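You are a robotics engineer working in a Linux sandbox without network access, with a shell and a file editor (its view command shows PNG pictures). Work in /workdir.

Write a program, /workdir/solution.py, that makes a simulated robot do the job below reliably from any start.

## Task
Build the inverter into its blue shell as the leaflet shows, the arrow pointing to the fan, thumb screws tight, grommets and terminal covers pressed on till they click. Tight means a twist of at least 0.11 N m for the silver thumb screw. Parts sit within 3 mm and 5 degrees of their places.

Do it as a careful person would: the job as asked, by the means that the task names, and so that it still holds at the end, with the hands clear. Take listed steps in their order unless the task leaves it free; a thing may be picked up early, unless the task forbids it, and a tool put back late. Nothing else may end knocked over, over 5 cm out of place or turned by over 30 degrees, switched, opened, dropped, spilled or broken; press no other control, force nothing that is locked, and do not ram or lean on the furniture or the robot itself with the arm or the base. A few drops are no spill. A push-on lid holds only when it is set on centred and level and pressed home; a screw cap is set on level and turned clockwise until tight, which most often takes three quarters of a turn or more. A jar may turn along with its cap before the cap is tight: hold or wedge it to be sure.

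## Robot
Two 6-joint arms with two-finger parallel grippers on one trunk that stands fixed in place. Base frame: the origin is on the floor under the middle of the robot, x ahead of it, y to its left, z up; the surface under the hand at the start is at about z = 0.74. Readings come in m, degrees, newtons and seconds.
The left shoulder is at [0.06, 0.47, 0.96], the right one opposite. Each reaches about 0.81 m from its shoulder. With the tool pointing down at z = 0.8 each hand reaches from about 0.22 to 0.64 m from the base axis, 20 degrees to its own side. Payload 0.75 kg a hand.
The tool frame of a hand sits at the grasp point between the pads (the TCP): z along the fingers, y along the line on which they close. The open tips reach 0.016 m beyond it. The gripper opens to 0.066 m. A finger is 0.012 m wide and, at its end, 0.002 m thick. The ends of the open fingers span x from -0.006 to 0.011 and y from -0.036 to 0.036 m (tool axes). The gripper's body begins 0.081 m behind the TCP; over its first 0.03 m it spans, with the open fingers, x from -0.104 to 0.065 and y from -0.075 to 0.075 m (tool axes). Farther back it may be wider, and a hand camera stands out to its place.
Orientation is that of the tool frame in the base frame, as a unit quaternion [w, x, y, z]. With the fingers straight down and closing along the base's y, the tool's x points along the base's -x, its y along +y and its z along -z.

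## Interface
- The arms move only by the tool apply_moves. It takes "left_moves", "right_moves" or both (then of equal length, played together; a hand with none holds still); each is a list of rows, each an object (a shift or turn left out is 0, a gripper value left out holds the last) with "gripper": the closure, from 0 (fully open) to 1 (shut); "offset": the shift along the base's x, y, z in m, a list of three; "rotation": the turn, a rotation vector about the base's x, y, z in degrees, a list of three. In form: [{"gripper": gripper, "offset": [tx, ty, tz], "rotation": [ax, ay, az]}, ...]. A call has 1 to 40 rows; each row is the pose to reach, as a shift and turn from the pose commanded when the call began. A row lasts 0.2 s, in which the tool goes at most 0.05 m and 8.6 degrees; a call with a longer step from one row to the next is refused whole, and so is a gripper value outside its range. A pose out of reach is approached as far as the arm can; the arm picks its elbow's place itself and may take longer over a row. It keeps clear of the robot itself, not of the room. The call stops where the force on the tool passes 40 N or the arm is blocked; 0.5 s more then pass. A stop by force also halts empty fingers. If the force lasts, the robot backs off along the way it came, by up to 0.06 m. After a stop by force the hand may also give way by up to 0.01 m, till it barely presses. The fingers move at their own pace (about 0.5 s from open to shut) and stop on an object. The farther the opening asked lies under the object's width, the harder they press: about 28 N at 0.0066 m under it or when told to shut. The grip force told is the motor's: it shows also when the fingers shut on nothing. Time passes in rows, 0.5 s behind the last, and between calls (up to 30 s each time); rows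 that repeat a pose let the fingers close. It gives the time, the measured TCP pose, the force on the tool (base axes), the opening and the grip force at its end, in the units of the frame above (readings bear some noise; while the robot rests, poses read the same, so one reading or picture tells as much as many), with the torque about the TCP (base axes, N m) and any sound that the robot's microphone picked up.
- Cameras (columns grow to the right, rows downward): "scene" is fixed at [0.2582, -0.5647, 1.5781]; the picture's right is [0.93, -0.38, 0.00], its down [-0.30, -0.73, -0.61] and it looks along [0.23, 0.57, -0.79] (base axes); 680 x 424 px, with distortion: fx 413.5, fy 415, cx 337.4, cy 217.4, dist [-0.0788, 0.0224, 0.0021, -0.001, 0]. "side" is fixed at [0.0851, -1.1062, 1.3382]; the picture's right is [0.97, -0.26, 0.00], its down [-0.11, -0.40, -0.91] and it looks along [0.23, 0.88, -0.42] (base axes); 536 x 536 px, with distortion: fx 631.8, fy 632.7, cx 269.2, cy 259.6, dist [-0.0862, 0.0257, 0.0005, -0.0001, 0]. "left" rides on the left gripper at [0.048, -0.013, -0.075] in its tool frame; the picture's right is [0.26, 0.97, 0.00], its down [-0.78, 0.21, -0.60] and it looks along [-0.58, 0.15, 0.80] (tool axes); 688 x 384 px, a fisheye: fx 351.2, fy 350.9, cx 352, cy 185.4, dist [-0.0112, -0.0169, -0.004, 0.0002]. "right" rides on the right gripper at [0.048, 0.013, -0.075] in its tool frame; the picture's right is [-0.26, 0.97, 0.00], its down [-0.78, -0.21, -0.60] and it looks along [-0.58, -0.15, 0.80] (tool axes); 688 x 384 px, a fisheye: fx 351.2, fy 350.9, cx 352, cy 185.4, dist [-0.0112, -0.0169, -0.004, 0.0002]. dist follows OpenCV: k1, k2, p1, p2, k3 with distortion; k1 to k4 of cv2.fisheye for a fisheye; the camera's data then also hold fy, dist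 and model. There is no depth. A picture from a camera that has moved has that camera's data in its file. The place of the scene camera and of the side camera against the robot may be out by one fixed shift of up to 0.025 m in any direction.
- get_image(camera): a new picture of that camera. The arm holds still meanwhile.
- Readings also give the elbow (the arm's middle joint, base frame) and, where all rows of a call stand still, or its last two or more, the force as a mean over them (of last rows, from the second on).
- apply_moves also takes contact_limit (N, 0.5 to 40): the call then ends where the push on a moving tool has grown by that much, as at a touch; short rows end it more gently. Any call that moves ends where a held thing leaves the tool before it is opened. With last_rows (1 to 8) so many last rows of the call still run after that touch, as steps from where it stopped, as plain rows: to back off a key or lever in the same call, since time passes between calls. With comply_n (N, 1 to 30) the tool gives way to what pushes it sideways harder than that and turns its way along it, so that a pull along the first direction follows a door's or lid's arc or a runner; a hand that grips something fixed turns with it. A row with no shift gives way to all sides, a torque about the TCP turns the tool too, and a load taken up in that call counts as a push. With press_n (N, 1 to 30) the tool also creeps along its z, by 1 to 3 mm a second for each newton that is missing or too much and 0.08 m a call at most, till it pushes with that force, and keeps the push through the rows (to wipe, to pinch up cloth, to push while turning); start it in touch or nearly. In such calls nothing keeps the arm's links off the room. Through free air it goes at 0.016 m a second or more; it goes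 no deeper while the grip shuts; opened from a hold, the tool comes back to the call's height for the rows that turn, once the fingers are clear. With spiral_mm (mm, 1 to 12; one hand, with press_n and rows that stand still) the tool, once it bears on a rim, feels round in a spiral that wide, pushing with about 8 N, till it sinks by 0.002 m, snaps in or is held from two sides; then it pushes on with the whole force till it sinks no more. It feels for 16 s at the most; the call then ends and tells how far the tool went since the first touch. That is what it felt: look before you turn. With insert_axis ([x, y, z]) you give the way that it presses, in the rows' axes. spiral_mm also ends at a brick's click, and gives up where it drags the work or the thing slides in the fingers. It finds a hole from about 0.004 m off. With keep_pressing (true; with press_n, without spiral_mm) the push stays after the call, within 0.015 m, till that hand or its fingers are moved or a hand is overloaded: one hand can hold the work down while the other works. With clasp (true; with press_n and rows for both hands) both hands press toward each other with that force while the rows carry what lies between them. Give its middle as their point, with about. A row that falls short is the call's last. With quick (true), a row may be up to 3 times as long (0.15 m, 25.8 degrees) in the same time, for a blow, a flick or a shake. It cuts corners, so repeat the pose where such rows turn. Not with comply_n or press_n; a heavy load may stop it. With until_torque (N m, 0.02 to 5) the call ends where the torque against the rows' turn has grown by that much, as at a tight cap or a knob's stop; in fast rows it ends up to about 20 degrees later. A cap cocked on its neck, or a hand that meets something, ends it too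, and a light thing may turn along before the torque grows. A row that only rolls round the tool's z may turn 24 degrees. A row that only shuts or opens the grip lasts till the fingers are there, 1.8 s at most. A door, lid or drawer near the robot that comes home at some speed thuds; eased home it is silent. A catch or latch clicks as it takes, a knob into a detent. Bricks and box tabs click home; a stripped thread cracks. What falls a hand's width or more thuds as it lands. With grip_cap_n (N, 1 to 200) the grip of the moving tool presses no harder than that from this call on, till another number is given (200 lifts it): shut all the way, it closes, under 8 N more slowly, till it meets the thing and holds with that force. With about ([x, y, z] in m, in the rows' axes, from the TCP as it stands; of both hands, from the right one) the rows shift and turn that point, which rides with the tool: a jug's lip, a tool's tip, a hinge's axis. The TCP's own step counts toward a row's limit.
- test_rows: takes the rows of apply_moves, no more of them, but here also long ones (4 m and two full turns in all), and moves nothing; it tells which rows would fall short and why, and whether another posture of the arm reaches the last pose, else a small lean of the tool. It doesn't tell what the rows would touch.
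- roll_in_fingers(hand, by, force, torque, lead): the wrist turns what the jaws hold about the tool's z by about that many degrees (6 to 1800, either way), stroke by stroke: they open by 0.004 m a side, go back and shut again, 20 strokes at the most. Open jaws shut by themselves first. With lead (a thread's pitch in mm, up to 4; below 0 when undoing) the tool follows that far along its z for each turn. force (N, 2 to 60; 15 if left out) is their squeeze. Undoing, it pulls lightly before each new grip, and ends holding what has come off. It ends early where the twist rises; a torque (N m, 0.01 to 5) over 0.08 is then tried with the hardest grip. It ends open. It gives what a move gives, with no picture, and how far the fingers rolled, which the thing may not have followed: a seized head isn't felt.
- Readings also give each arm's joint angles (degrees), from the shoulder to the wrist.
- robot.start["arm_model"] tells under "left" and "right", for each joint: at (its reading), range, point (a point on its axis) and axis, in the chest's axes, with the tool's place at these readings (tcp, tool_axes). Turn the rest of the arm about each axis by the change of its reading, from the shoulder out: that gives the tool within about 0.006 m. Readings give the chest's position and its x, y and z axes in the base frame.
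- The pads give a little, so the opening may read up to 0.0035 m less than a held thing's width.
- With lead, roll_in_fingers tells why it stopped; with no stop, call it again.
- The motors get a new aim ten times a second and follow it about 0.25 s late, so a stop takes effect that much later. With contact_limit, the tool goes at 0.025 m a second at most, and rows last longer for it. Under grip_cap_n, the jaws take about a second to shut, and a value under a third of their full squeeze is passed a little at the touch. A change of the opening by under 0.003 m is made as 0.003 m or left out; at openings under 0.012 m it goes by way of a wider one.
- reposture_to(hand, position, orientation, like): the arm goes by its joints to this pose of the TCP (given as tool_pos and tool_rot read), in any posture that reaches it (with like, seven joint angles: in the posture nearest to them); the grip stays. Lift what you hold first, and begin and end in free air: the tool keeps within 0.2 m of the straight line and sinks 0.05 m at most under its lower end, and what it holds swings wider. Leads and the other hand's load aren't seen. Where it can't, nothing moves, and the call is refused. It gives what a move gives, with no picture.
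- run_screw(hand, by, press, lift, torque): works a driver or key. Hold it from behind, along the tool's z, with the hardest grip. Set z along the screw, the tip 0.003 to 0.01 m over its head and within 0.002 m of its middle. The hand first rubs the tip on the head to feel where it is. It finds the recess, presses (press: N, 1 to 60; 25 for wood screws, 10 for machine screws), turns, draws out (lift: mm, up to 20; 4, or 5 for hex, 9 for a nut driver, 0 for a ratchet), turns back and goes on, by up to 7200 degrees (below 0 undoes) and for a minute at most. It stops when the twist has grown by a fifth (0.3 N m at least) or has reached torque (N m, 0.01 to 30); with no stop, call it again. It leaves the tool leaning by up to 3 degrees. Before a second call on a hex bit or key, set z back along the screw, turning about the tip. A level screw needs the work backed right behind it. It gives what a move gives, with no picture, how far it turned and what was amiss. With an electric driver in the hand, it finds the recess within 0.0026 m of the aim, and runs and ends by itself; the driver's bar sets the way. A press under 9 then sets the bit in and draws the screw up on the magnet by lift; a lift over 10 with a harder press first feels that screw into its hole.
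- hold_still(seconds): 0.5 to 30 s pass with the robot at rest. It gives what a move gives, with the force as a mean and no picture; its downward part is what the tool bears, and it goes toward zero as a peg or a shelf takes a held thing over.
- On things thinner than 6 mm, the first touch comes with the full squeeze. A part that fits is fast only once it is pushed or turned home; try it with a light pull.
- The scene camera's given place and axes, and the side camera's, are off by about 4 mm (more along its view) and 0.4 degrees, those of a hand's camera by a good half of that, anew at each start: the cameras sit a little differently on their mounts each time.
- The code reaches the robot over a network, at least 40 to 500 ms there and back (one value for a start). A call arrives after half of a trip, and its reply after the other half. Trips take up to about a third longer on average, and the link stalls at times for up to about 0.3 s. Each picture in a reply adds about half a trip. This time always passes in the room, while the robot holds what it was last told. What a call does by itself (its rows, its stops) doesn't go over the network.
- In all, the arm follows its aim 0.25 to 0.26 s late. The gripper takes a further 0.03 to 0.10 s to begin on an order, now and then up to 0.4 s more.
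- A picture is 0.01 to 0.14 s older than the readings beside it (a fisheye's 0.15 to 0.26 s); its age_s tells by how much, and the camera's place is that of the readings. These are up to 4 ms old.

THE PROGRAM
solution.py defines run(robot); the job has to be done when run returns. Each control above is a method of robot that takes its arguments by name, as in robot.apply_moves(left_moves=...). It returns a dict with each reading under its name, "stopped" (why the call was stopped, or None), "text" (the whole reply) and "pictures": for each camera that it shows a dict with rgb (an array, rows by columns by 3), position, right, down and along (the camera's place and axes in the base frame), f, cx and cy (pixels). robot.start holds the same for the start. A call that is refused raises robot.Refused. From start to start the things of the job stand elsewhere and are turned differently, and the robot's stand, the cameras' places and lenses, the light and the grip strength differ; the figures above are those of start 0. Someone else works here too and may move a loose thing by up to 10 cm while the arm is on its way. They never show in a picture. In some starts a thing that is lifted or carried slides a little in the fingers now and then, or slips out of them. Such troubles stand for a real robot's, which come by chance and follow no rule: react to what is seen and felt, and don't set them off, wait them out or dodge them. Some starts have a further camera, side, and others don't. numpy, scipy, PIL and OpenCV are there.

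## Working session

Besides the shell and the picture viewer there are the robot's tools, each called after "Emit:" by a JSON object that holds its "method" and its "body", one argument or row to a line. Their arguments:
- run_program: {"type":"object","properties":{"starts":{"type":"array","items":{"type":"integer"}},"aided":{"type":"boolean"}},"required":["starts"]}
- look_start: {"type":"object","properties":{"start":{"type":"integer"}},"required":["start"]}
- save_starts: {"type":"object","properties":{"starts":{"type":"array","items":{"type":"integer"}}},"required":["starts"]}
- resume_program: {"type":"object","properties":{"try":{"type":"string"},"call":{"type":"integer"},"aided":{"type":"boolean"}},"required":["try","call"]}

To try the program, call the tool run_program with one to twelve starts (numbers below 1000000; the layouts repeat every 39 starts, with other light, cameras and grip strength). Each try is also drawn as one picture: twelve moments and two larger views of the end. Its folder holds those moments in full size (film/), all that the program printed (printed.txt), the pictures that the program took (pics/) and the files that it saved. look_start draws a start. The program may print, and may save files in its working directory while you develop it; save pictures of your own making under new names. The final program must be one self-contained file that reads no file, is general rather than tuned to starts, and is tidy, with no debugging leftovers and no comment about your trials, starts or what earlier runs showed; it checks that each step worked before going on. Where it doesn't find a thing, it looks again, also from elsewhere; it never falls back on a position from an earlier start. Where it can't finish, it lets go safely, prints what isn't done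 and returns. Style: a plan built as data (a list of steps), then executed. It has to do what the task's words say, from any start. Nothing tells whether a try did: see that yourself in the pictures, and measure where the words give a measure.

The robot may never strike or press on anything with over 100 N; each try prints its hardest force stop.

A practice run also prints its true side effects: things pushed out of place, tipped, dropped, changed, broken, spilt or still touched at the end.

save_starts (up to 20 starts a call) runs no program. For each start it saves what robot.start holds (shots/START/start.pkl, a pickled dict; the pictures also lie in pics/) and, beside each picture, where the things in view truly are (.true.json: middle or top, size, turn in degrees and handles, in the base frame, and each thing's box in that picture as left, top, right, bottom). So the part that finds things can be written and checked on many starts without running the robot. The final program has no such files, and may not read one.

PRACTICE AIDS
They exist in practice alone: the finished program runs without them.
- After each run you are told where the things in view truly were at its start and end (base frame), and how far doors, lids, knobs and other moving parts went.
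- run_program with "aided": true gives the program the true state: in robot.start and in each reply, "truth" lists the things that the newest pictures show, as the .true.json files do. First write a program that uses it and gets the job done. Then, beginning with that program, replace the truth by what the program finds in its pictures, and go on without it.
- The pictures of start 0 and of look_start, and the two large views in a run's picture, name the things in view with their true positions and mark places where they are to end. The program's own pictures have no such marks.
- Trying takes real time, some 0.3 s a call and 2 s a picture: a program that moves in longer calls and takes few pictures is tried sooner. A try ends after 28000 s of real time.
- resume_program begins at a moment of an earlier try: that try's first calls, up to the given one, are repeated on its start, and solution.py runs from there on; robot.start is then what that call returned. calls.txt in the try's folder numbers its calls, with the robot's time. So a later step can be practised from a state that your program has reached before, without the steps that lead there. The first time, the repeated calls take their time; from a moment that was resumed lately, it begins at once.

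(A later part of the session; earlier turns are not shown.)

```bash
cd /workdir && ls -la . src exp && wc -l src/*.py exp/*.py
```

```text
.:
total 269280
drwxr-xr-x 11 agent agent      4096 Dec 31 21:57 .
drwxr-xr-x 22 root  root       4096 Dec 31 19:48 ..
-rw-r--r--  1 agent agent 275574369 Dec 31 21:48 V010.pkl
drwxr-xr-x  2 agent agent      4096 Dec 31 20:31 __pycache__
-rw-r--r--  1 agent agent       578 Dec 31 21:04 build.py
-rw-r--r--  1 agent agent      5216 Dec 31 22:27 dev.py
drwxr-xr-x  2 agent agent      4096 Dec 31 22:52 exp
-rw-r--r--  1 agent agent       369 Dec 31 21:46 m.py
-rw-r--r--  1 agent agent       853 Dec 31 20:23 mont.py
drwxr-xr-x  2 agent agent      4096 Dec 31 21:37 old
drwxr-xr-x  2 agent agent      4096 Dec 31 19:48 pics
-rw-r--r--  1 agent agent      2197 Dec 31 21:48 r1.py
-rw-r--r--  1 agent agent      1493 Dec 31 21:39 r2.py
-rw-r--r--  1 agent agent       573 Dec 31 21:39 r3.py
-rw-r--r--  1 agent agent      1276 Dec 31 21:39 r4.py
-rw-r--r--  1 agent agent      1287 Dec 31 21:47 r5.py
-rw-r--r--  1 agent agent       315 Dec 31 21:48 r6.py
drwxr-xr-x 40 agent agent      4096 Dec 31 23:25 runs
drwxr-xr-x 41 agent agent      4096 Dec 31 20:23 shots
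-rw-r--r--  1 agent agent     65200 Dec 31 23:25 solution.py
drwxr-xr-x  2 agent agent      4096 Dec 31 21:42 src
drwxr-xr-x  3 agent agent      4096 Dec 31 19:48 start0
-rw-r--r--  1 agent agent       874 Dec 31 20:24 tab.py
-rw-r--r--  1 agent agent       860 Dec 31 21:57 truthpose.py
drwxr-xr-x  2 agent agent      4096 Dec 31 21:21 v

exp:
total 68
drwxr-xr-x  2 agent agent 4096 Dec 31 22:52 .
drwxr-xr-x 11 agent agent 4096 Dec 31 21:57 ..
-rw-r--r--  1 agent agent 2759 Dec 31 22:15 aid.py
-rw-r--r--  1 agent agent 1374 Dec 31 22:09 common.py
-rw-r--r--  1 agent agent 2004 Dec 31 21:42 e1.py
-rw-r--r--  1 agent agent 3014 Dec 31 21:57 e2.py
-rw-r--r--  1 agent agent  724 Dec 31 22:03 e3.py
-rw-r--r--  1 agent agent 1897 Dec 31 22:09 e4.py
-rw-r--r--  1 agent agent 2392 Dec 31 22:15 e5.py
-rw-r--r--  1 agent agent 3891 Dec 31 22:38 e6.py
-rw-r--r--  1 agent agent 1763 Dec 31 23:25 e7.py
-rw-r--r--  1 agent agent 2868 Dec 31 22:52 e8.py
-rw-r--r--  1 agent agent 3133 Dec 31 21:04 fine.py
-rw-r--r--  1 agent agent 3667 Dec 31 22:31 hook.py
-rw-r--r--  1 agent agent 1559 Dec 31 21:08 jit.py
-rw-r--r--  1 agent agent 2710 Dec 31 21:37 old_arm.py
-rw-r--r--  1 agent agent 3788 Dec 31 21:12 views.py

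src:
total 84
drwxr-xr-x  2 agent agent  4096 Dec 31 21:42 .
drwxr-xr-x 11 agent agent  4096 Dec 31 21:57 ..
-rw-r--r--  1 agent agent  2451 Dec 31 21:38 a_geom.py
-rw-r--r--  1 agent agent  4879 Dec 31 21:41 b_model.py
-rw-r--r--  1 agent agent  4535 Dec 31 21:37 c_view.py
-rw-r--r--  1 agent agent  4980 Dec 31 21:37 d_fit.py
-rw-r--r--  1 agent agent  7614 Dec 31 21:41 e_parts.py
-rw-r--r--  1 agent agent  3483 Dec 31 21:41 f_arm.py
-rw-r--r--  1 agent agent  4849 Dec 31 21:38 g_world.py
-rw-r--r--  1 agent agent 10924 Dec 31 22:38 h_arm.py
-rw-r--r--  1 agent agent  6251 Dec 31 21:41 i_cell.py
-rw-r--r--  1 agent agent  3948 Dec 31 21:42 j_grasp.py
-rw-r--r--  1 agent agent  1635 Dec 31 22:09 k_skill.py
  103 src/a_geom.py
  100 src/b_model.py
   96 src/c_view.py
   92 src/d_fit.py
  146 src/e_parts.py
   66 src/f_arm.py
  119 src/g_world.py
  213 src/h_arm.py
  131 src/i_cell.py
   82 src/j_grasp.py
   42 src/k_skill.py
   42 exp/aid.py
   24 exp/common.py
   28 exp/e1.py
   40 exp/e2.py
   12 exp/e3.py
   26 exp/e4.py
   31 exp/e5.py
   51 exp/e6.py
   21 exp/e7.py
   33 exp/e8.py
   40 exp/fine.py
   60 exp/hook.py
   23 exp/jit.py
   52 exp/old_arm.py
   54 exp/views.py
 1727 total
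```

```bash
cd /workdir && cat src/a_geom.py src/b_model.py src/c_view.py
```

```text
import itertools
from collections import namedtuple
from functools import cache, cached_property

import cv2
import numpy as np
from scipy.linalg import block_diag
from scipy.spatial import ConvexHull
from scipy.spatial.transform import Rotation

MM = 0.001
TABLE = 0.74
X, Y, Z = np.eye(3)


# ---------------------------------------------------------------- poses (4 x 4 matrices)

def pose(p=(0, 0, 0), R=None):
    T = np.eye(4)
    T[:3, 3] = p
    if R is not None:
        T[:3, :3] = R
    return T


def shift(x=0.0, y=0.0, z=0.0):
    return pose((x, y, z))


def turn(axis, degrees):
    a = np.radians(degrees)
    K = skew(axis)
    return pose(R=np.eye(3) + np.sin(a) * K + (1 - np.cos(a)) * K @ K)


def skew(v):
    return np.array([[0, -v[2], v[1]], [v[2], 0, -v[0]], [-v[1], v[0], 0]], float)


def inv(T):
    return pose(-T[:3, :3].T @ T[:3, 3], T[:3, :3].T)


def apply(T, points):
    return np.asarray(points, float) @ T[:3, :3].T + T[:3, 3]


def twist(T):
    """A pose as six numbers: its shift and its rotation vector (radians)."""
    return np.r_[T[:3, 3], cv2.Rodrigues(np.ascontiguousarray(T[:3, :3]))[0].ravel()]


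def untwist(v):
    return pose(v[:3], cv2.Rodrigues(np.array(v[3:], float))[0])


def unit(v):
    return v / (np.linalg.norm(v, axis=-1, keepdims=True) + 1e-12)


def norm(v):
    return float(np.linalg.norm(v))


def angle_between(a, b):
    return float(np.degrees(np.arccos(np.clip(unit(a) @ unit(b), -1, 1))))


def gap_between(A, B):
    """How far apart two poses are, in metres and degrees."""
    v = twist(inv(A) @ B)
    return norm(v[:3]), np.degrees(norm(v[3:]))


def heading(v):
    return float(np.degrees(np.arctan2(v[1], v[0])))


def wrap(degrees):
    return (degrees + 180.0) % 360.0 - 180.0


def flat(x, y, yaw=0.0, z=TABLE):
    return shift(x, y, z) @ turn(Z, yaw)


def blend(A, B, t):
    """The pose a fraction t of the way from A to B."""
    return A @ untwist(t * twist(inv(A) @ B))


def adjoint(T):
    """Turns a twist in a frame into the same twist as seen from where that frame has the pose T."""
    return np.block([[T[:3, :3], skew(T[:3, 3]) @ T[:3, :3]], [np.zeros((3, 3)), T[:3, :3]]])


def doubt(mm, degrees):
    """A covariance of a twist from its spreads along and about the three axes."""
    return np.diag(np.r_[np.ones(3) * mm * MM, np.radians(np.ones(3) * degrees)] ** 2)


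def carried(T, covariance):
    return adjoint(T) @ covariance @ adjoint(T).T


# ---------------------------------------------------------------- shapes of things

class Solid:
    """A convex piece of one paint. Edges flatter than `crease` show only in outline."""

    def __init__(self, corners, paint, crease=35, drawn=True):
        self.corners = np.array(corners, float) * MM
        self.paint, self.drawn = paint, drawn
        hull = ConvexHull(self.corners)
        eq = hull.equations
        self.planes = eq[np.unique(eq.round(6), axis=0, return_index=True)[1]]
        self.edges = []
        for i, (face, around) in enumerate(zip(hull.simplices, hull.neighbors)):
            for k, j in enumerate(around):
                bend = eq[i, :3] @ eq[j, :3]
                if j > i and bend < 0.99999:
                    a, b = self.corners[np.delete(face, k)]
                    self.edges.append((a, b, eq[i, :3], eq[j, :3], bend < np.cos(np.radians(crease))))


def box(x, y, z, paint, **more):
    return Solid(list(itertools.product(x, y, z)), paint, **more)


def lathe(centre, profile, paint, axis=2, sides=24, **more):
    """A turned piece: `profile` lists (place along the axis, radius) in mm."""
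    a = np.arange(sides) * 2 * np.pi / sides
    rings = [np.c_[r * np.cos(a), r * np.sin(a), np.full(sides, h)] for h, r in profile]
    return Solid(np.roll(np.vstack(rings), axis + 1, axis=1) + centre, paint, **more)


class Shape:
    """A thing made of solids, with points sampled along its edges."""

    def __init__(self, solids, spacing=2.0):
        self.solids, self.spacing = solids, spacing * MM
        self.planes = np.vstack([s.planes for s in solids])
        self.first = np.cumsum([0] + [len(s.planes) for s in solids[:-1]])
        self.paints = np.array([s.paint for s in solids] + [""])
        self.corners = np.vstack([s.corners for s in solids])
        self.low, self.high = self.corners.min(axis=0), self.corners.max(axis=0)
        self.middle, self.radius = (self.low + self.high) / 2, norm(self.high - self.low) / 2

    def depth(self, points):
        """Roughly the distance of each point from the shape; below zero inside it."""
        d = points @ self.planes[:, :3].T + self.planes[:, 3]
        return np.maximum.reduceat(d, self.first, axis=1).min(axis=1)

    def cast(self, eye, rays):
        """For each ray from the eye: how far it gets, the solid it meets (-1 for none), the normal there."""
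        height = (self.planes[:, :3] @ eye + self.planes[:, 3]).astype(np.float32)
        slope = rays.astype(np.float32) @ self.planes[:, :3].T.astype(np.float32)
        slope[np.abs(slope) < 1e-9] = 1e-9
        t = -height / slope
        enter = np.maximum.reduceat(np.where(slope < 0, t, 0), self.first, axis=1)
        leave = np.minimum.reduceat(np.where(slope > 0, t, np.inf), self.first, axis=1)
        enter[enter >= leave] = np.inf
        far = enter.min(axis=1)
        face = np.abs(t - np.minimum(far, 9.0)[:, None]).argmin(axis=1)
        return far, np.where(np.isfinite(far), enter.argmin(axis=1), -1), self.planes[face, :3]

    @cached_property
    def probes(self):
        """Points along all edges, for telling how near the shape comes to another."""
        step = min(3 * self.spacing, self.radius / 2)
        points = np.vstack([np.linspace(a, b, int(norm(b - a) / step) + 2) for s in self.solids for a, b, *_ in s.edges])
        return points[np.unique((points / (step / 3)).round(), axis=0, return_index=True)[1]]

    @cached_property
    def samples(self):
        rows = []
        for k, solid in enumerate(self.solids):
            for a, b, n1, n2, sharp in solid.edges if solid.drawn else ():
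                count = max(1, round(norm(b - a) / self.spacing))
                for t in (np.arange(count) + 0.5) / count:
                    rows.append(np.r_[a + t * (b - a), unit(b - a), n1, n2, sharp, k])
        return np.array(rows)

    def outline(self, eye):
        """The edge samples that can be seen from the eye: their rows in `samples`."""
        s = self.samples
        rays = s[:, :3] - eye
        front1, front2 = (rays * s[:, 6:9]).sum(1) < 0, (rays * s[:, 9:12]).sum(1) < 0
        index = np.flatnonzero(np.where(s[:, 12] > 0, front1 | front2, front1 ^ front2))
        length = np.linalg.norm(rays[index], axis=1)
        return index[self.cast(eye, rays[index] / length[:, None])[0] > length - 0.3 * MM]


def separation(a, at_a, b, at_b, far):
    """Roughly the distance between two shapes at two poses, told up to `far`."""
    nearest = far
    if norm(apply(at_a, a.middle) - apply(at_b, b.middle)) < a.radius + b.radius + far:
        for one, other, T in ((a, b, inv(at_b) @ at_a), (b, a, inv(at_a) @ at_b)):
            P = apply(T, one.probes)
            P = P[((P > other.low - far) & (P < other.high + far)).all(axis=1)]
            if len(P):
                nearest = min(nearest, other.depth(P).min())
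    return nearest


# ---------------------------------------------------------------- pictures

class View:
    """A picture with its lens; `T` is the camera's pose in the base frame."""

    def __init__(self, picture, T=None):
        self.rgb = picture["rgb"]
        self.f = np.array([picture["f"], picture.get("fy", picture["f"])])
        self.c = np.array([picture["cx"], picture["cy"]])
        self.dist = np.array(picture.get("dist", np.zeros(5)), float)
        self.fisheye = picture.get("model") == "fisheye"
        self.size = np.array(self.rgb.shape[1::-1])
        axes = np.c_[picture["right"], picture["down"], picture["along"]]
        self.T = pose(picture["position"], Rotation.from_matrix(axes).as_matrix()) if T is None else T
        self.clear = np.ones(self.rgb.shape[:2], np.uint8)

    def pixels(self, P):
        """Where points given in the camera's frame fall in the picture."""
        k = self.dist
        if self.fisheye:
            r = np.hypot(P[..., 0], P[..., 1]) + 1e-12
            t = np.arctan2(r, P[..., 2])
            u = np.minimum(t, 1.25) ** 2
            bent = t * (1 + u * (k[0] + u * (k[1] + u * (k[2] + u * k[3]))))
            return P[..., :2] * (bent / r)[..., None] * self.f + self.c
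        x, y = np.moveaxis(P[..., :2] / np.maximum(P[..., 2:], 1e-3), -1, 0)
        u = np.minimum(x * x + y * y, 1.5)
        g = 1 + u * (k[0] + u * (k[1] + u * k[4]))
        bent = np.stack([x * g + 2 * k[2] * x * y + k[3] * (u + 2 * x * x),
                         y * g + 2 * k[3] * x * y + k[2] * (u + 2 * y * y)], -1)
        return bent * self.f + self.c

    def rays(self, uv):
        """Unit rays in the camera's frame through pixels."""
        K = np.array([[self.f[0], 0, self.c[0]], [0, self.f[1], self.c[1]], [0, 0, 1]])
        undo = cv2.fisheye.undistortPoints if self.fisheye else cv2.undistortPoints
        xy = undo(np.array(uv, float).reshape(-1, 1, 2), K, self.dist).reshape(-1, 2)
        return unit(np.c_[xy, np.ones(len(xy))])

    def project(self, points):
        return self.pixels(apply(inv(self.T), points))

    def on_level(self, uv, z):
        """Where the rays through pixels meet the level z."""
        rays = self.rays(uv) @ self.T[:3, :3].T
        return self.T[:3, 3] + rays * ((z - self.T[2, 3]) / np.minimum(rays[:, 2:], -1e-3))

    def sample(self, image, uv):
        uv = np.asarray(uv, np.float32)
        uv = uv if uv.ndim == 3 else uv[None]
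        return cv2.remap(image, uv[..., 0], uv[..., 1], cv2.INTER_LINEAR)

    @cached_property
    def colour(self):
        """The picture, smoothed and scaled so that the grey bench is about (1, 1, 1)."""
        image = cv2.GaussianBlur(self.rgb.astype(np.float32), (0, 0), 0.7)
        some = image[::4, ::4].reshape(-1, 3)
        bright = some.mean(axis=1)
        grey = (np.ptp(some, axis=1) < 0.22 * bright) & (bright > 0.55 * np.percentile(bright, 85))
        return image / (np.median(some[grey], axis=0) if grey.sum() > 50 else np.float32(140))

    def mask(self, paint, least=0.4):
        return ((likeness(paint, self.colour) > least) & (self.clear > 0)).astype(np.uint8)


# Each paint: its hue (degrees) and how far that may be off, its range of saturation, its range of brightness.
PAINTS = {
    "blue": (221, 12, (0.42, 1.0), (0.12, 9.0)),
    "yellow": (52, 13, (0.35, 1.0), (0.55, 9.0)),
    "brass": (42, 12, (0.2, 1.0), (0.15, 9.0)),
    "wood": (30, 8, (0.38, 1.0), (0.15, 9.0)),
    "red": (356, 12, (0.50, 1.0), (0.30, 9.0)),
    "pink": (342, 14, (0.17, 0.62), (0.65, 9.0)),
    "green": (140, 32, (0.28, 1.0), (0.10, 9.0)),
    "pale": (66, 26, (0.08, 0.30), (0.75, 9.0)),
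    "silver": (0, 180, (0.0, 0.30), (0.3, 9.0)),
    "white": (0, 180, (0.0, 0.20), (1.05, 9.0)),
    "copper": (26, 8, (0.40, 1.0), (0.3, 9.0)),
    "black": (0, 180, (0.0, 0.42), (0.0, 0.52)),
    "any": (0, 180, (0.0, 1.0), (0.0, 9.0)),
}


def likeness(paint, colour):
    """How well colours (last axis) suit a paint, from 0 to 1."""
    hue, spread, saturation, brightness = PAINTS[paint]
    h, s, v = np.moveaxis(cv2.cvtColor(np.ascontiguousarray(colour, np.float32), cv2.COLOR_RGB2HSV), -1, 0)

    def ramp(x):
        return np.clip(0.5 + x, 0, 1)

    return (ramp((1.5 * spread - np.abs(wrap(h - hue))) / spread)
            * ramp((s - saturation[0]) / (0.5 * saturation[0]) if saturation[0] else 1) * ramp((saturation[1] - s) / 0.15 if saturation[1] < 1 else 1)
            * ramp((v - brightness[0]) / (0.5 * brightness[0]) if brightness[0] else 1) * ramp((brightness[1] - v) / 0.3))
```

```bash
cd /workdir && cat src/d_fit.py src/e_parts.py src/f_arm.py
```

```text
# ---------------------------------------------------------------- fitting a shape to a picture

Edges = namedtuple("Edges", "index points normals targets weights bold")
Fit = namedtuple("Fit", "T cover seen spread")


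def find_edges(view, shape, seen_as, reach, hidden_by=()):
    """Search `reach` pixels to both sides of each visible edge sample for that edge in the picture.

    `seen_as` is the shape's pose in the camera's frame; `hidden_by` lists other (shape, pose) pairs there.
    """
    eye = inv(seen_as)[:3, 3]
    index = shape.outline(eye)
    P = apply(seen_as, shape.samples[index, :3])
    uv = view.pixels(P)
    along = view.pixels(P + 0.1 * MM * shape.samples[index, 3:6] @ seen_as[:3, :3].T) - uv
    normals = unit(along[:, ::-1] * (1, -1))
    keep = (P[:, 2] > 0.01) & ((uv > 3) & (uv < view.size - 4)).all(axis=1)
    if keep.any():
        keep[keep] = view.sample(view.clear, uv[keep])[0] > 0
    for other, T in hidden_by:
        keep &= other.cast(inv(T)[:3, 3], unit(P) @ T[:3, :3])[0] > np.linalg.norm(P, axis=1) - MM
    index, uv, normals = index[keep], uv[keep], normals[keep]
    if not len(index):
        return Edges(index, np.zeros((0, 3)), normals, uv, np.zeros(0), np.zeros(0, bool))

    (far_a, a, face_a), (far_b, b, face_b) = (
        shape.cast(eye, view.rays(uv + side * normals) @ seen_as[:3, :3]) for side in (-1.5, 1.5))
    paint_a, paint_b = shape.paints[a], shape.paints[b]
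    bold = paint_a != paint_b
    creased = (a >= 0) & ((face_a * face_b).sum(axis=1) < 0.85) & (reach <= 2)
    keep = bold | creased
    index, uv, normals, paint_a, paint_b, bold = (x[keep] for x in (index, uv, normals, paint_a, paint_b, bold))
    if not len(index):
        return Edges(index, np.zeros((0, 3)), normals, uv, np.zeros(0), bold)

    steps = np.arange(-reach - 2, reach + 3)
    line = uv[:, None] + steps[:, None] * normals[:, None]
    colour = view.sample(view.colour, line)
    clear = view.sample(view.clear, line) > 0
    change = np.linalg.norm(colour[:, 2:] - colour[:, :-2], axis=2)
    before, here, after = change[:, :-2], change[:, 1:-1], change[:, 2:]
    score = np.tanh(here / 0.12) * ((here >= before) & (here > after) & clear[:, :-4] & clear[:, 4:])
    for paint in set(paint_a[bold]) | set(paint_b[bold]):
        if paint:
            like = likeness(paint, colour)
            for own, other, inner, outer in ((paint_a, paint_b, like[:, :-4], like[:, 4:]),
                                             (paint_b, paint_a, like[:, 4:], like[:, :-4])):
                rows = bold & (own == paint)
                score[rows] *= inner[rows]
                rows &= other == ""
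                score[rows] *= 1 - 0.85 * outer[rows]
    best = (score * np.exp(-0.5 * (steps[2:-2] / (reach + 0.5)) ** 2)).argmax(axis=1)
    pick = np.arange(len(index)), best
    fine = 0.5 * (after[pick] - before[pick]) / np.maximum(2 * here[pick] - before[pick] - after[pick], 1e-6)
    targets = uv + (steps[2:-2][best] + np.clip(fine, -0.5, 0.5))[:, None] * normals
    weights = np.where(score[pick] > 0.12, score[pick], 0) * np.where(bold, 1.0, 0.3)
    return Edges(index, shape.samples[index, :3], normals, targets, weights, bold)


def edge_misfit(view, seen_as, edges):
    """How far each edge lies off in pixels, and how that changes with a twist of the shape."""
    P = apply(seen_as, edges.points)
    uv = view.pixels(P)
    pull = np.stack([((view.pixels(P + 1e-5 * axis) - uv) * edges.normals).sum(axis=1)
                     for axis in seen_as[:3, :3].T], axis=1) / 1e-5
    return ((edges.targets - uv) * edges.normals).sum(axis=1), np.c_[pull, np.cross(edges.points, pull)]


def fit_shape(view, shape, guess, spread, reaches=(14, 10, 6, 4, 2, 2), hidden_by=(), start=None):
    """Fit a shape's pose (base frame) to a picture, given a guess and its covariance in the shape's frame."""
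    to_camera = inv(view.T)
    hidden_by = [(other, to_camera @ T) for other, T in hidden_by]
    expected = to_camera @ guess
    seen_as = expected if start is None else to_camera @ start
    prior = information = np.linalg.inv(spread)
    cover = seen = 0
    for reach in reaches:
        edges = find_edges(view, shape, seen_as, reach, hidden_by)
        seen = int(edges.bold.sum())
        if (edges.weights > 0).sum() < 6:
            return Fit(view.T @ seen_as, 0.0, seen, spread)
        for scale in (max(0.5, reach / 2), max(0.5, reach / 4), max(0.5, reach / 6)):
            miss, J = edge_misfit(view, seen_as, edges)
            w = edges.weights / (1 + (miss / scale) ** 2) ** 2 / (1 + scale ** 2)
            information = prior + J.T @ (w[:, None] * J)
            step = np.linalg.solve(information, J.T @ (w * miss) - prior @ twist(inv(expected) @ seen_as))
            seen_as = seen_as @ untwist(step)
        cover = float(((np.abs(miss) < max(1.0, reach / 3)) & (edges.weights > 0) & edges.bold).sum()) / max(seen, 1)
    return Fit(view.T @ seen_as, cover, seen, np.linalg.inv(information))


# ---------------------------------------------------------------- the hand (tool frame, mm)

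def both(make):
    return [make(1), make(-1)]


def finger(side, gap, drawn=True):
    corners = [(9, 0, 16), (-0.9, 0, 16), (9, 1.8, 16), (-0.9, 1.8, 16),
               (20, 4.9, -40), (-19.7, 4.9, -40), (21.6, 21, -40), (-5, 21, -40)]
    return Solid([(x, side * (gap / 2 + y), z) for x, y, z in corners], "black", crease=179, drawn=drawn)


def knuckle(side, gap):
    y = side * (gap / 2 + np.array([6.0, 25.0]))
    root = [(x, side * (gap / 2 + b), z) for x, b, z in
            [(20, 4.9, -38), (-19.5, 4.7, -38), (21.6, 20.6, -38), (-5, 21, -38),
             (23, 6, -55), (-26, 6, -55), (23, 27, -55), (-8, 27, -55),
             (24, 7, -81), (-26, 8, -81), (24, 33, -81), (-8, 33, -81)]]
    return [Solid(root, "black", drawn=False),
            lathe((23, 0, -54), [(y[0], 8.5), (y[1], 9.8)], "black", axis=1, sides=12, drawn=False)]


@cache
def fingers(gap):
    """The two fingers at an opening in mm."""
    return Shape([finger(1, gap), finger(-1, gap)] + knuckle(1, gap) + knuckle(-1, gap), 1.0)


HAND_BODY = Shape([box((-35, 35), (-80, 80), (-115, -76), "black"), box((25, 70), (-30, 30), (-105, -65), "black"),
                   box((-110, -30), (-30, 30), (-145, -88), "black"), box((-48, 48), (-45, 45), (-245, -115), "black")], 5.0)
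DECK = Shape([box((-100, 200), (-700, 700), (780, 842), "black")], 10.0)


# ---------------------------------------------------------------- the parts (own frames, mm)

CORNERS = list(itertools.product((1, -1), repeat=2))


def lower_shell():
    """Origin under the middle; the arrow lies on the flange at -y and points to -x."""
    solids = [box((-118, 118), (-46, 46), (0, 2), "blue"), box((-48.1, 8.3), (-68.1, -51.8), (8.5, 8.6), "yellow")]
    for a in (1, -1):
        solids += [box((-118, 118), (a * 43, a * 46), (0, 29.6), "blue"), box((-95, 95), (a * 46, a * 72), (0, 8.5), "blue"),
                   box((-85, 85), (a * 36.2, a * 43), (0, 4.9), "blue"), box((a * 85, a * 87.7), (-43, 43), (0, 10.1), "blue")]
    for a, b in CORNERS:
        solids += [lathe((a * 101, b * 37.5, 0), [(2, 4.27), (59, 4.27)], "brass", sides=12),
                   lathe((a * 101, b * 37.5, 0), [(59, 2.0), (59.1, 2.0)], "black", sides=12),
                   lathe((a * 70, b * 61, 0), [(8.5, 4.0), (8.6, 4.0)], "black", sides=12),
                   box((a * 115.5, a * 118), (b * 39.9, b * 43), (0, 29.6), "blue"),
                   box((a * 107.7, a * 110.3), (b * 39.9, b * 43), (0, 29.6), "blue")]
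    return Shape(solids, 2.0)


def upper_shell():
    solids = [box((-118, 118), (-46, 46), (28.9, 30.9), "blue")]
    solids += [box((-118, 118), (a * 43, a * 46), (0, 28.9), "blue") for a in (1, -1)]
    solids += [box((-73, 73), (y - 0.8, y + 0.8), (30.9, 42), "blue") for y in (-20, -12, -4, 4, 12, 20)]
    solids += [lathe((a * 101, b * 37.5, 0), [(30.9, 2.6), (31, 2.6)], "any", sides=12) for a, b in CORNERS]
    return Shape(solids, 2.0)


def fan_end():
    """Origin in the middle of the plate's lower edge; +y is inward, the red terminal at +x."""
    solids = [box((-42.5, 42.5), (-1, 1), (0, 55), "black"), box((-19.4, 19.4), (1, 14.4), (5, 42.3), "black"),
              lathe((0, 0, 22), [(-2.2, 18), (-1, 18)], "any", axis=1, sides=12, drawn=False)]
    for x, paint in ((27.1, "red"), (-27.1, "black")):
        solids += [lathe((x, 0, 42), [(-1, 7.1), (-22.5, 6.8), (-24, 5.3)], paint, axis=1, sides=16, crease=60),
                   lathe((x, 0, 42), [(1, 4.3), (8.8, 4.3)], "brass", axis=1, sides=8, crease=60)]
    return Shape(solids, 1.5)


def outlet_end():
    """Origin in the middle of the plate's lower edge; +y is inward."""
    return Shape([box((-42.5, 42.5), (-1, 1), (0, 55), "black"), box((-33.1, 20.1), (-5.5, -1), (2.7, 49.1), "black"),
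                  box((-30.8, -9.4), (1, 18.6), (5.3, 45.9), "black"), box((-3.7, 17.6), (1, 18.6), (5.3, 45.9), "black"),
                  box((22.6, 30), (-4.4, -1), (28.5, 45.4), "red"), box((22.1, 30.5), (1, 5.9), (28.5, 45.4), "black")], 1.5)


def circuit_board():
    """Origin on the bench under the middle; the heat sink is at -x, +y."""
    solids = [box((-84, 84), (-41.1, 41.1), (1.5, 3.1), "green"), box((-54.9, 10.9), (18.85, 40.8), (27.3, 47.5), "white"),
              box((-54.9, 10.9), (18.85, 22), (3.1, 27.3), "white", drawn=False),
              box((-44.4, -0.7), (-10.3, 4), (47.1, 47.4), "yellow"), box((-44.1, -1), (-10.3, 4), (3.1, 47.1), "black", drawn=False),
              box((-44.4, -44.1), (-10.3, 4), (7, 47.4), "yellow"), box((-1, -0.7), (-10.3, 4), (7, 47.4), "yellow"),
              box((-35.4, -9.7), (-17.3, 12), (10, 39.4), "any", drawn=False), box((16, 74), (-41, -36), (3.1, 22), "any", drawn=False),
              lathe((74.5, -15.7, 21.9), [(-7.4, 14.2), (-3.4, 18.2), (3.4, 18.2), (7.4, 14.2)], "copper", axis=0, sides=14, crease=90),
              box((55.7, 78.9), (5, 13.8), (3.1, 23.4), "red")]
    for x, y, radius, top in ((4, -31.1, 7, 38.3), (-66.3, -17.5, 5.7, 29.5), (-66.3, -0.2, 5.7, 29.5)):
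        solids += [lathe((x, y, 0), [(3.1, radius + 0.6), (top - 0.1, radius + 0.6)], "black", sides=12, drawn=False),
                   lathe((x, y, 0), [(top - 0.1, radius), (top, radius)], "white", sides=12)]
    return Shape(solids, 2.0)


def liner():
    return Shape([box((-83.5, 83.5), (-34, 34), (0, 1), "pale")]
                 + [box((-83.5, 83.5), (a * 33.2, a * 34), (1, 4), "pale") for a in (1, -1)], 2.0)


def pad():
    return Shape([box((-30, 30), (-10, 10), (-1.5, 1.5), "pink")], 1.5)


def grommet():
    """Origin in the middle of the head, the peg along -z. So it is with the screw and the covers."""
    return Shape([lathe((0, 0, 0), [(-4.3, 7.5), (4.3, 7.5)], "black"), lathe((0, 0, 0), [(-12.7, 3.6), (-4.3, 3.6)], "black", sides=12),
                  lathe((0, 0, 0), [(4.3, 3.05), (4.5, 3.05)], "brass", sides=16)], 1.0)


def screw():
    return Shape([lathe((0, 0, 0), [(-4.5, 7.4), (4.5, 7.4)], "silver"), lathe((0, 0, 0), [(-7.5, 3.5), (-4.5, 3.5)], "silver", sides=12),
                  lathe((0, 0, 0), [(-17.5, 1.5), (-7.5, 1.5)], "silver", sides=12)], 0.7)


def cover(paint):
    return Shape([lathe((0, 0, 0), [(-9.5, 9.4), (9.5, 9.4)], paint)], 1.0)


# ---------------------------------------------------------------- what else is on the bench

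def strip():
    """The wooden strip along x, with four small holes and four large ones."""
    return Shape([box((-136, 136), (-13, 13), (0, 14), "wood")]
                 + [lathe((x, 0, 0), [(14, r), (14.1, r)], "any", sides=12) for x, r in STRIP_HOLES], 3.0)


STRIP_HOLES = [(x, 4.5 if x > 0 else 2.5) for x in range(-119, 120, 34)]


def rack():
    """The rack in which the two ends stand, along x, at y = 37.5 and -37.5."""
    return Shape([box((-48, 48), (-67, 67), (0, 3), "wood")]
                 + [box((a * 40.5, a * 46), (b * 32.5, b * 42.5), (3, 16), "wood") for a, b in CORNERS], 3.0)


def stand():
    """The stand of the liner (at y = -35) and the pad (at y = 50)."""
    return Shape([box((-50, 50), (-70, 70), (0, 3), "wood"), box((-44, 44), (-55, -15), (3, 15), "wood", drawn=False)]
                 + [box((a * 12, a * 20), (44, 56), (3, 16), "wood") for a in (1, -1)], 3.0)


def leaflet():
    """Origin in the middle of its foot; it leans back towards +x."""
    return Shape([Solid([(x + t, y, z) for x, z in ((0, 0), (150, 260)) for t in (0, 3) for y in (-215, 215)], "white"),
                  Solid([(x, y, z) for x, z in ((5, 0), (150, 250), (170, 0)) for y in (-200, 200)], "any", drawn=False)], 6.0)


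# ---------------------------------------------------------------- the arms

UPPER_ARM, FOREARM, WRIST = np.hypot(0.3, 0.06), 0.3, 0.2
CROOK = np.degrees(np.arctan2(0.06, 0.3))
JOINT_RANGE = np.array([[-60, -90, 14, -150, 8, -163], [120, 66, 165, 150, 118, 163]])
POINTING_DOWN = turn(Y, 180)


class Chain:
    """The geometry of one arm. Joints are in degrees: waist, shoulder, elbow, forearm roll, pitch, roll."""

    def __init__(self, side):
        self.sense = 1 if side == "right" else -1
        self.shoulder = np.array([0.06, -0.47 * self.sense, 0.96])

    def links(self, q):
        """The frames just after each joint, and last the tool's."""
        frames = [pose(self.shoulder) @ turn(Z, self.sense * q[0])]
        for length, axis, angle in ((0, Y, q[1] + CROOK), (UPPER_ARM, Y, q[2] - CROOK), (FOREARM, Z, self.sense * q[3]),
                                    (0, Y, q[4]), (0, Z, self.sense * q[5]), (WRIST, Z, 0)):
            frames.append(frames[-1] @ shift(z=length) @ turn(axis, angle))
        return frames

    def forward(self, q):
        return self.links(q)[-1]

    def jacobian(self, q):
        """The tool's shift (m) and turn (radians) in base axes for each degree of each joint."""
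        *frames, tool = self.links(q)
        axes = np.array([T[:3, 1] if k in (1, 2, 4) else self.sense * T[:3, 2] for k, T in enumerate(frames)])
        arms = tool[:3, 3] - np.array([T[:3, 3] for T in frames])
        return np.radians(np.c_[np.cross(axes, arms), axes].T)

    def solutions(self, T):
        """Both wrist postures that give the tool this pose, whatever the joints' ranges."""
        x, y, z = T[:3, 3] - WRIST * T[:3, 2] - self.shoulder
        span = np.sqrt(x * x + y * y + z * z)
        if not 0.1 < span < UPPER_ARM + FOREARM:
            return []
        waist = np.degrees(np.arctan2(y, x))
        shoulder = np.degrees(np.arctan2(np.hypot(x, y), z)
                              - np.arccos((UPPER_ARM ** 2 + span ** 2 - FOREARM ** 2) / (2 * UPPER_ARM * span))) - CROOK
        elbow = 180 + CROOK - np.degrees(np.arccos((UPPER_ARM ** 2 + FOREARM ** 2 - span ** 2) / (2 * UPPER_ARM * FOREARM)))
        R = (turn(Z, waist) @ turn(Y, shoulder + elbow))[:3, :3].T @ T[:3, :3]
        swing, pitch, roll = np.degrees([np.arctan2(R[1, 2], R[0, 2]), np.arccos(np.clip(R[2, 2], -1, 1)), np.arctan2(R[2, 1], -R[2, 0])])
        return [np.array([self.sense * waist, shoulder, elbow, self.sense * wrap(swing + flip), sign * pitch, self.sense * wrap(roll + flip)])
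                for flip, sign in ((0, 1), (180, -1))]

    def inverse(self, T, like):
        """The joints for a pose that are nearest to `like`, or None where they would be out of range."""
        q = min(self.solutions(T), key=lambda q: np.abs(wrap(q - like)).sum(), default=None)
        return q if q is not None and in_range(q) else None


def in_range(q):
    return bool(((q >= JOINT_RANGE[0]) & (q <= JOINT_RANGE[1])).all())


def lag(chain, q):
    """By how many degrees weight leaves each joint off its aim, and by how many friction holds it back."""
    _, shoulder, elbow, wrist, _, _, tool = (np.hypot(*(T[:2, 3] - chain.shoulder[:2])) for T in chain.links(q))
    upper, fore, hand = elbow - shoulder, wrist - elbow, tool - wrist
    return (np.array([0, 0.27 + 3.15 * upper + 2.25 * fore + 0.6 * hand, 1.3 * fore - 0.1, 0, 0, 0]),
            np.array([0.19, 0.6 + 1.7 * upper + 0.95 * fore + 0.6 * hand, 0.38 + 0.35 * fore, 0.29, 0.32, 0.27]))
```

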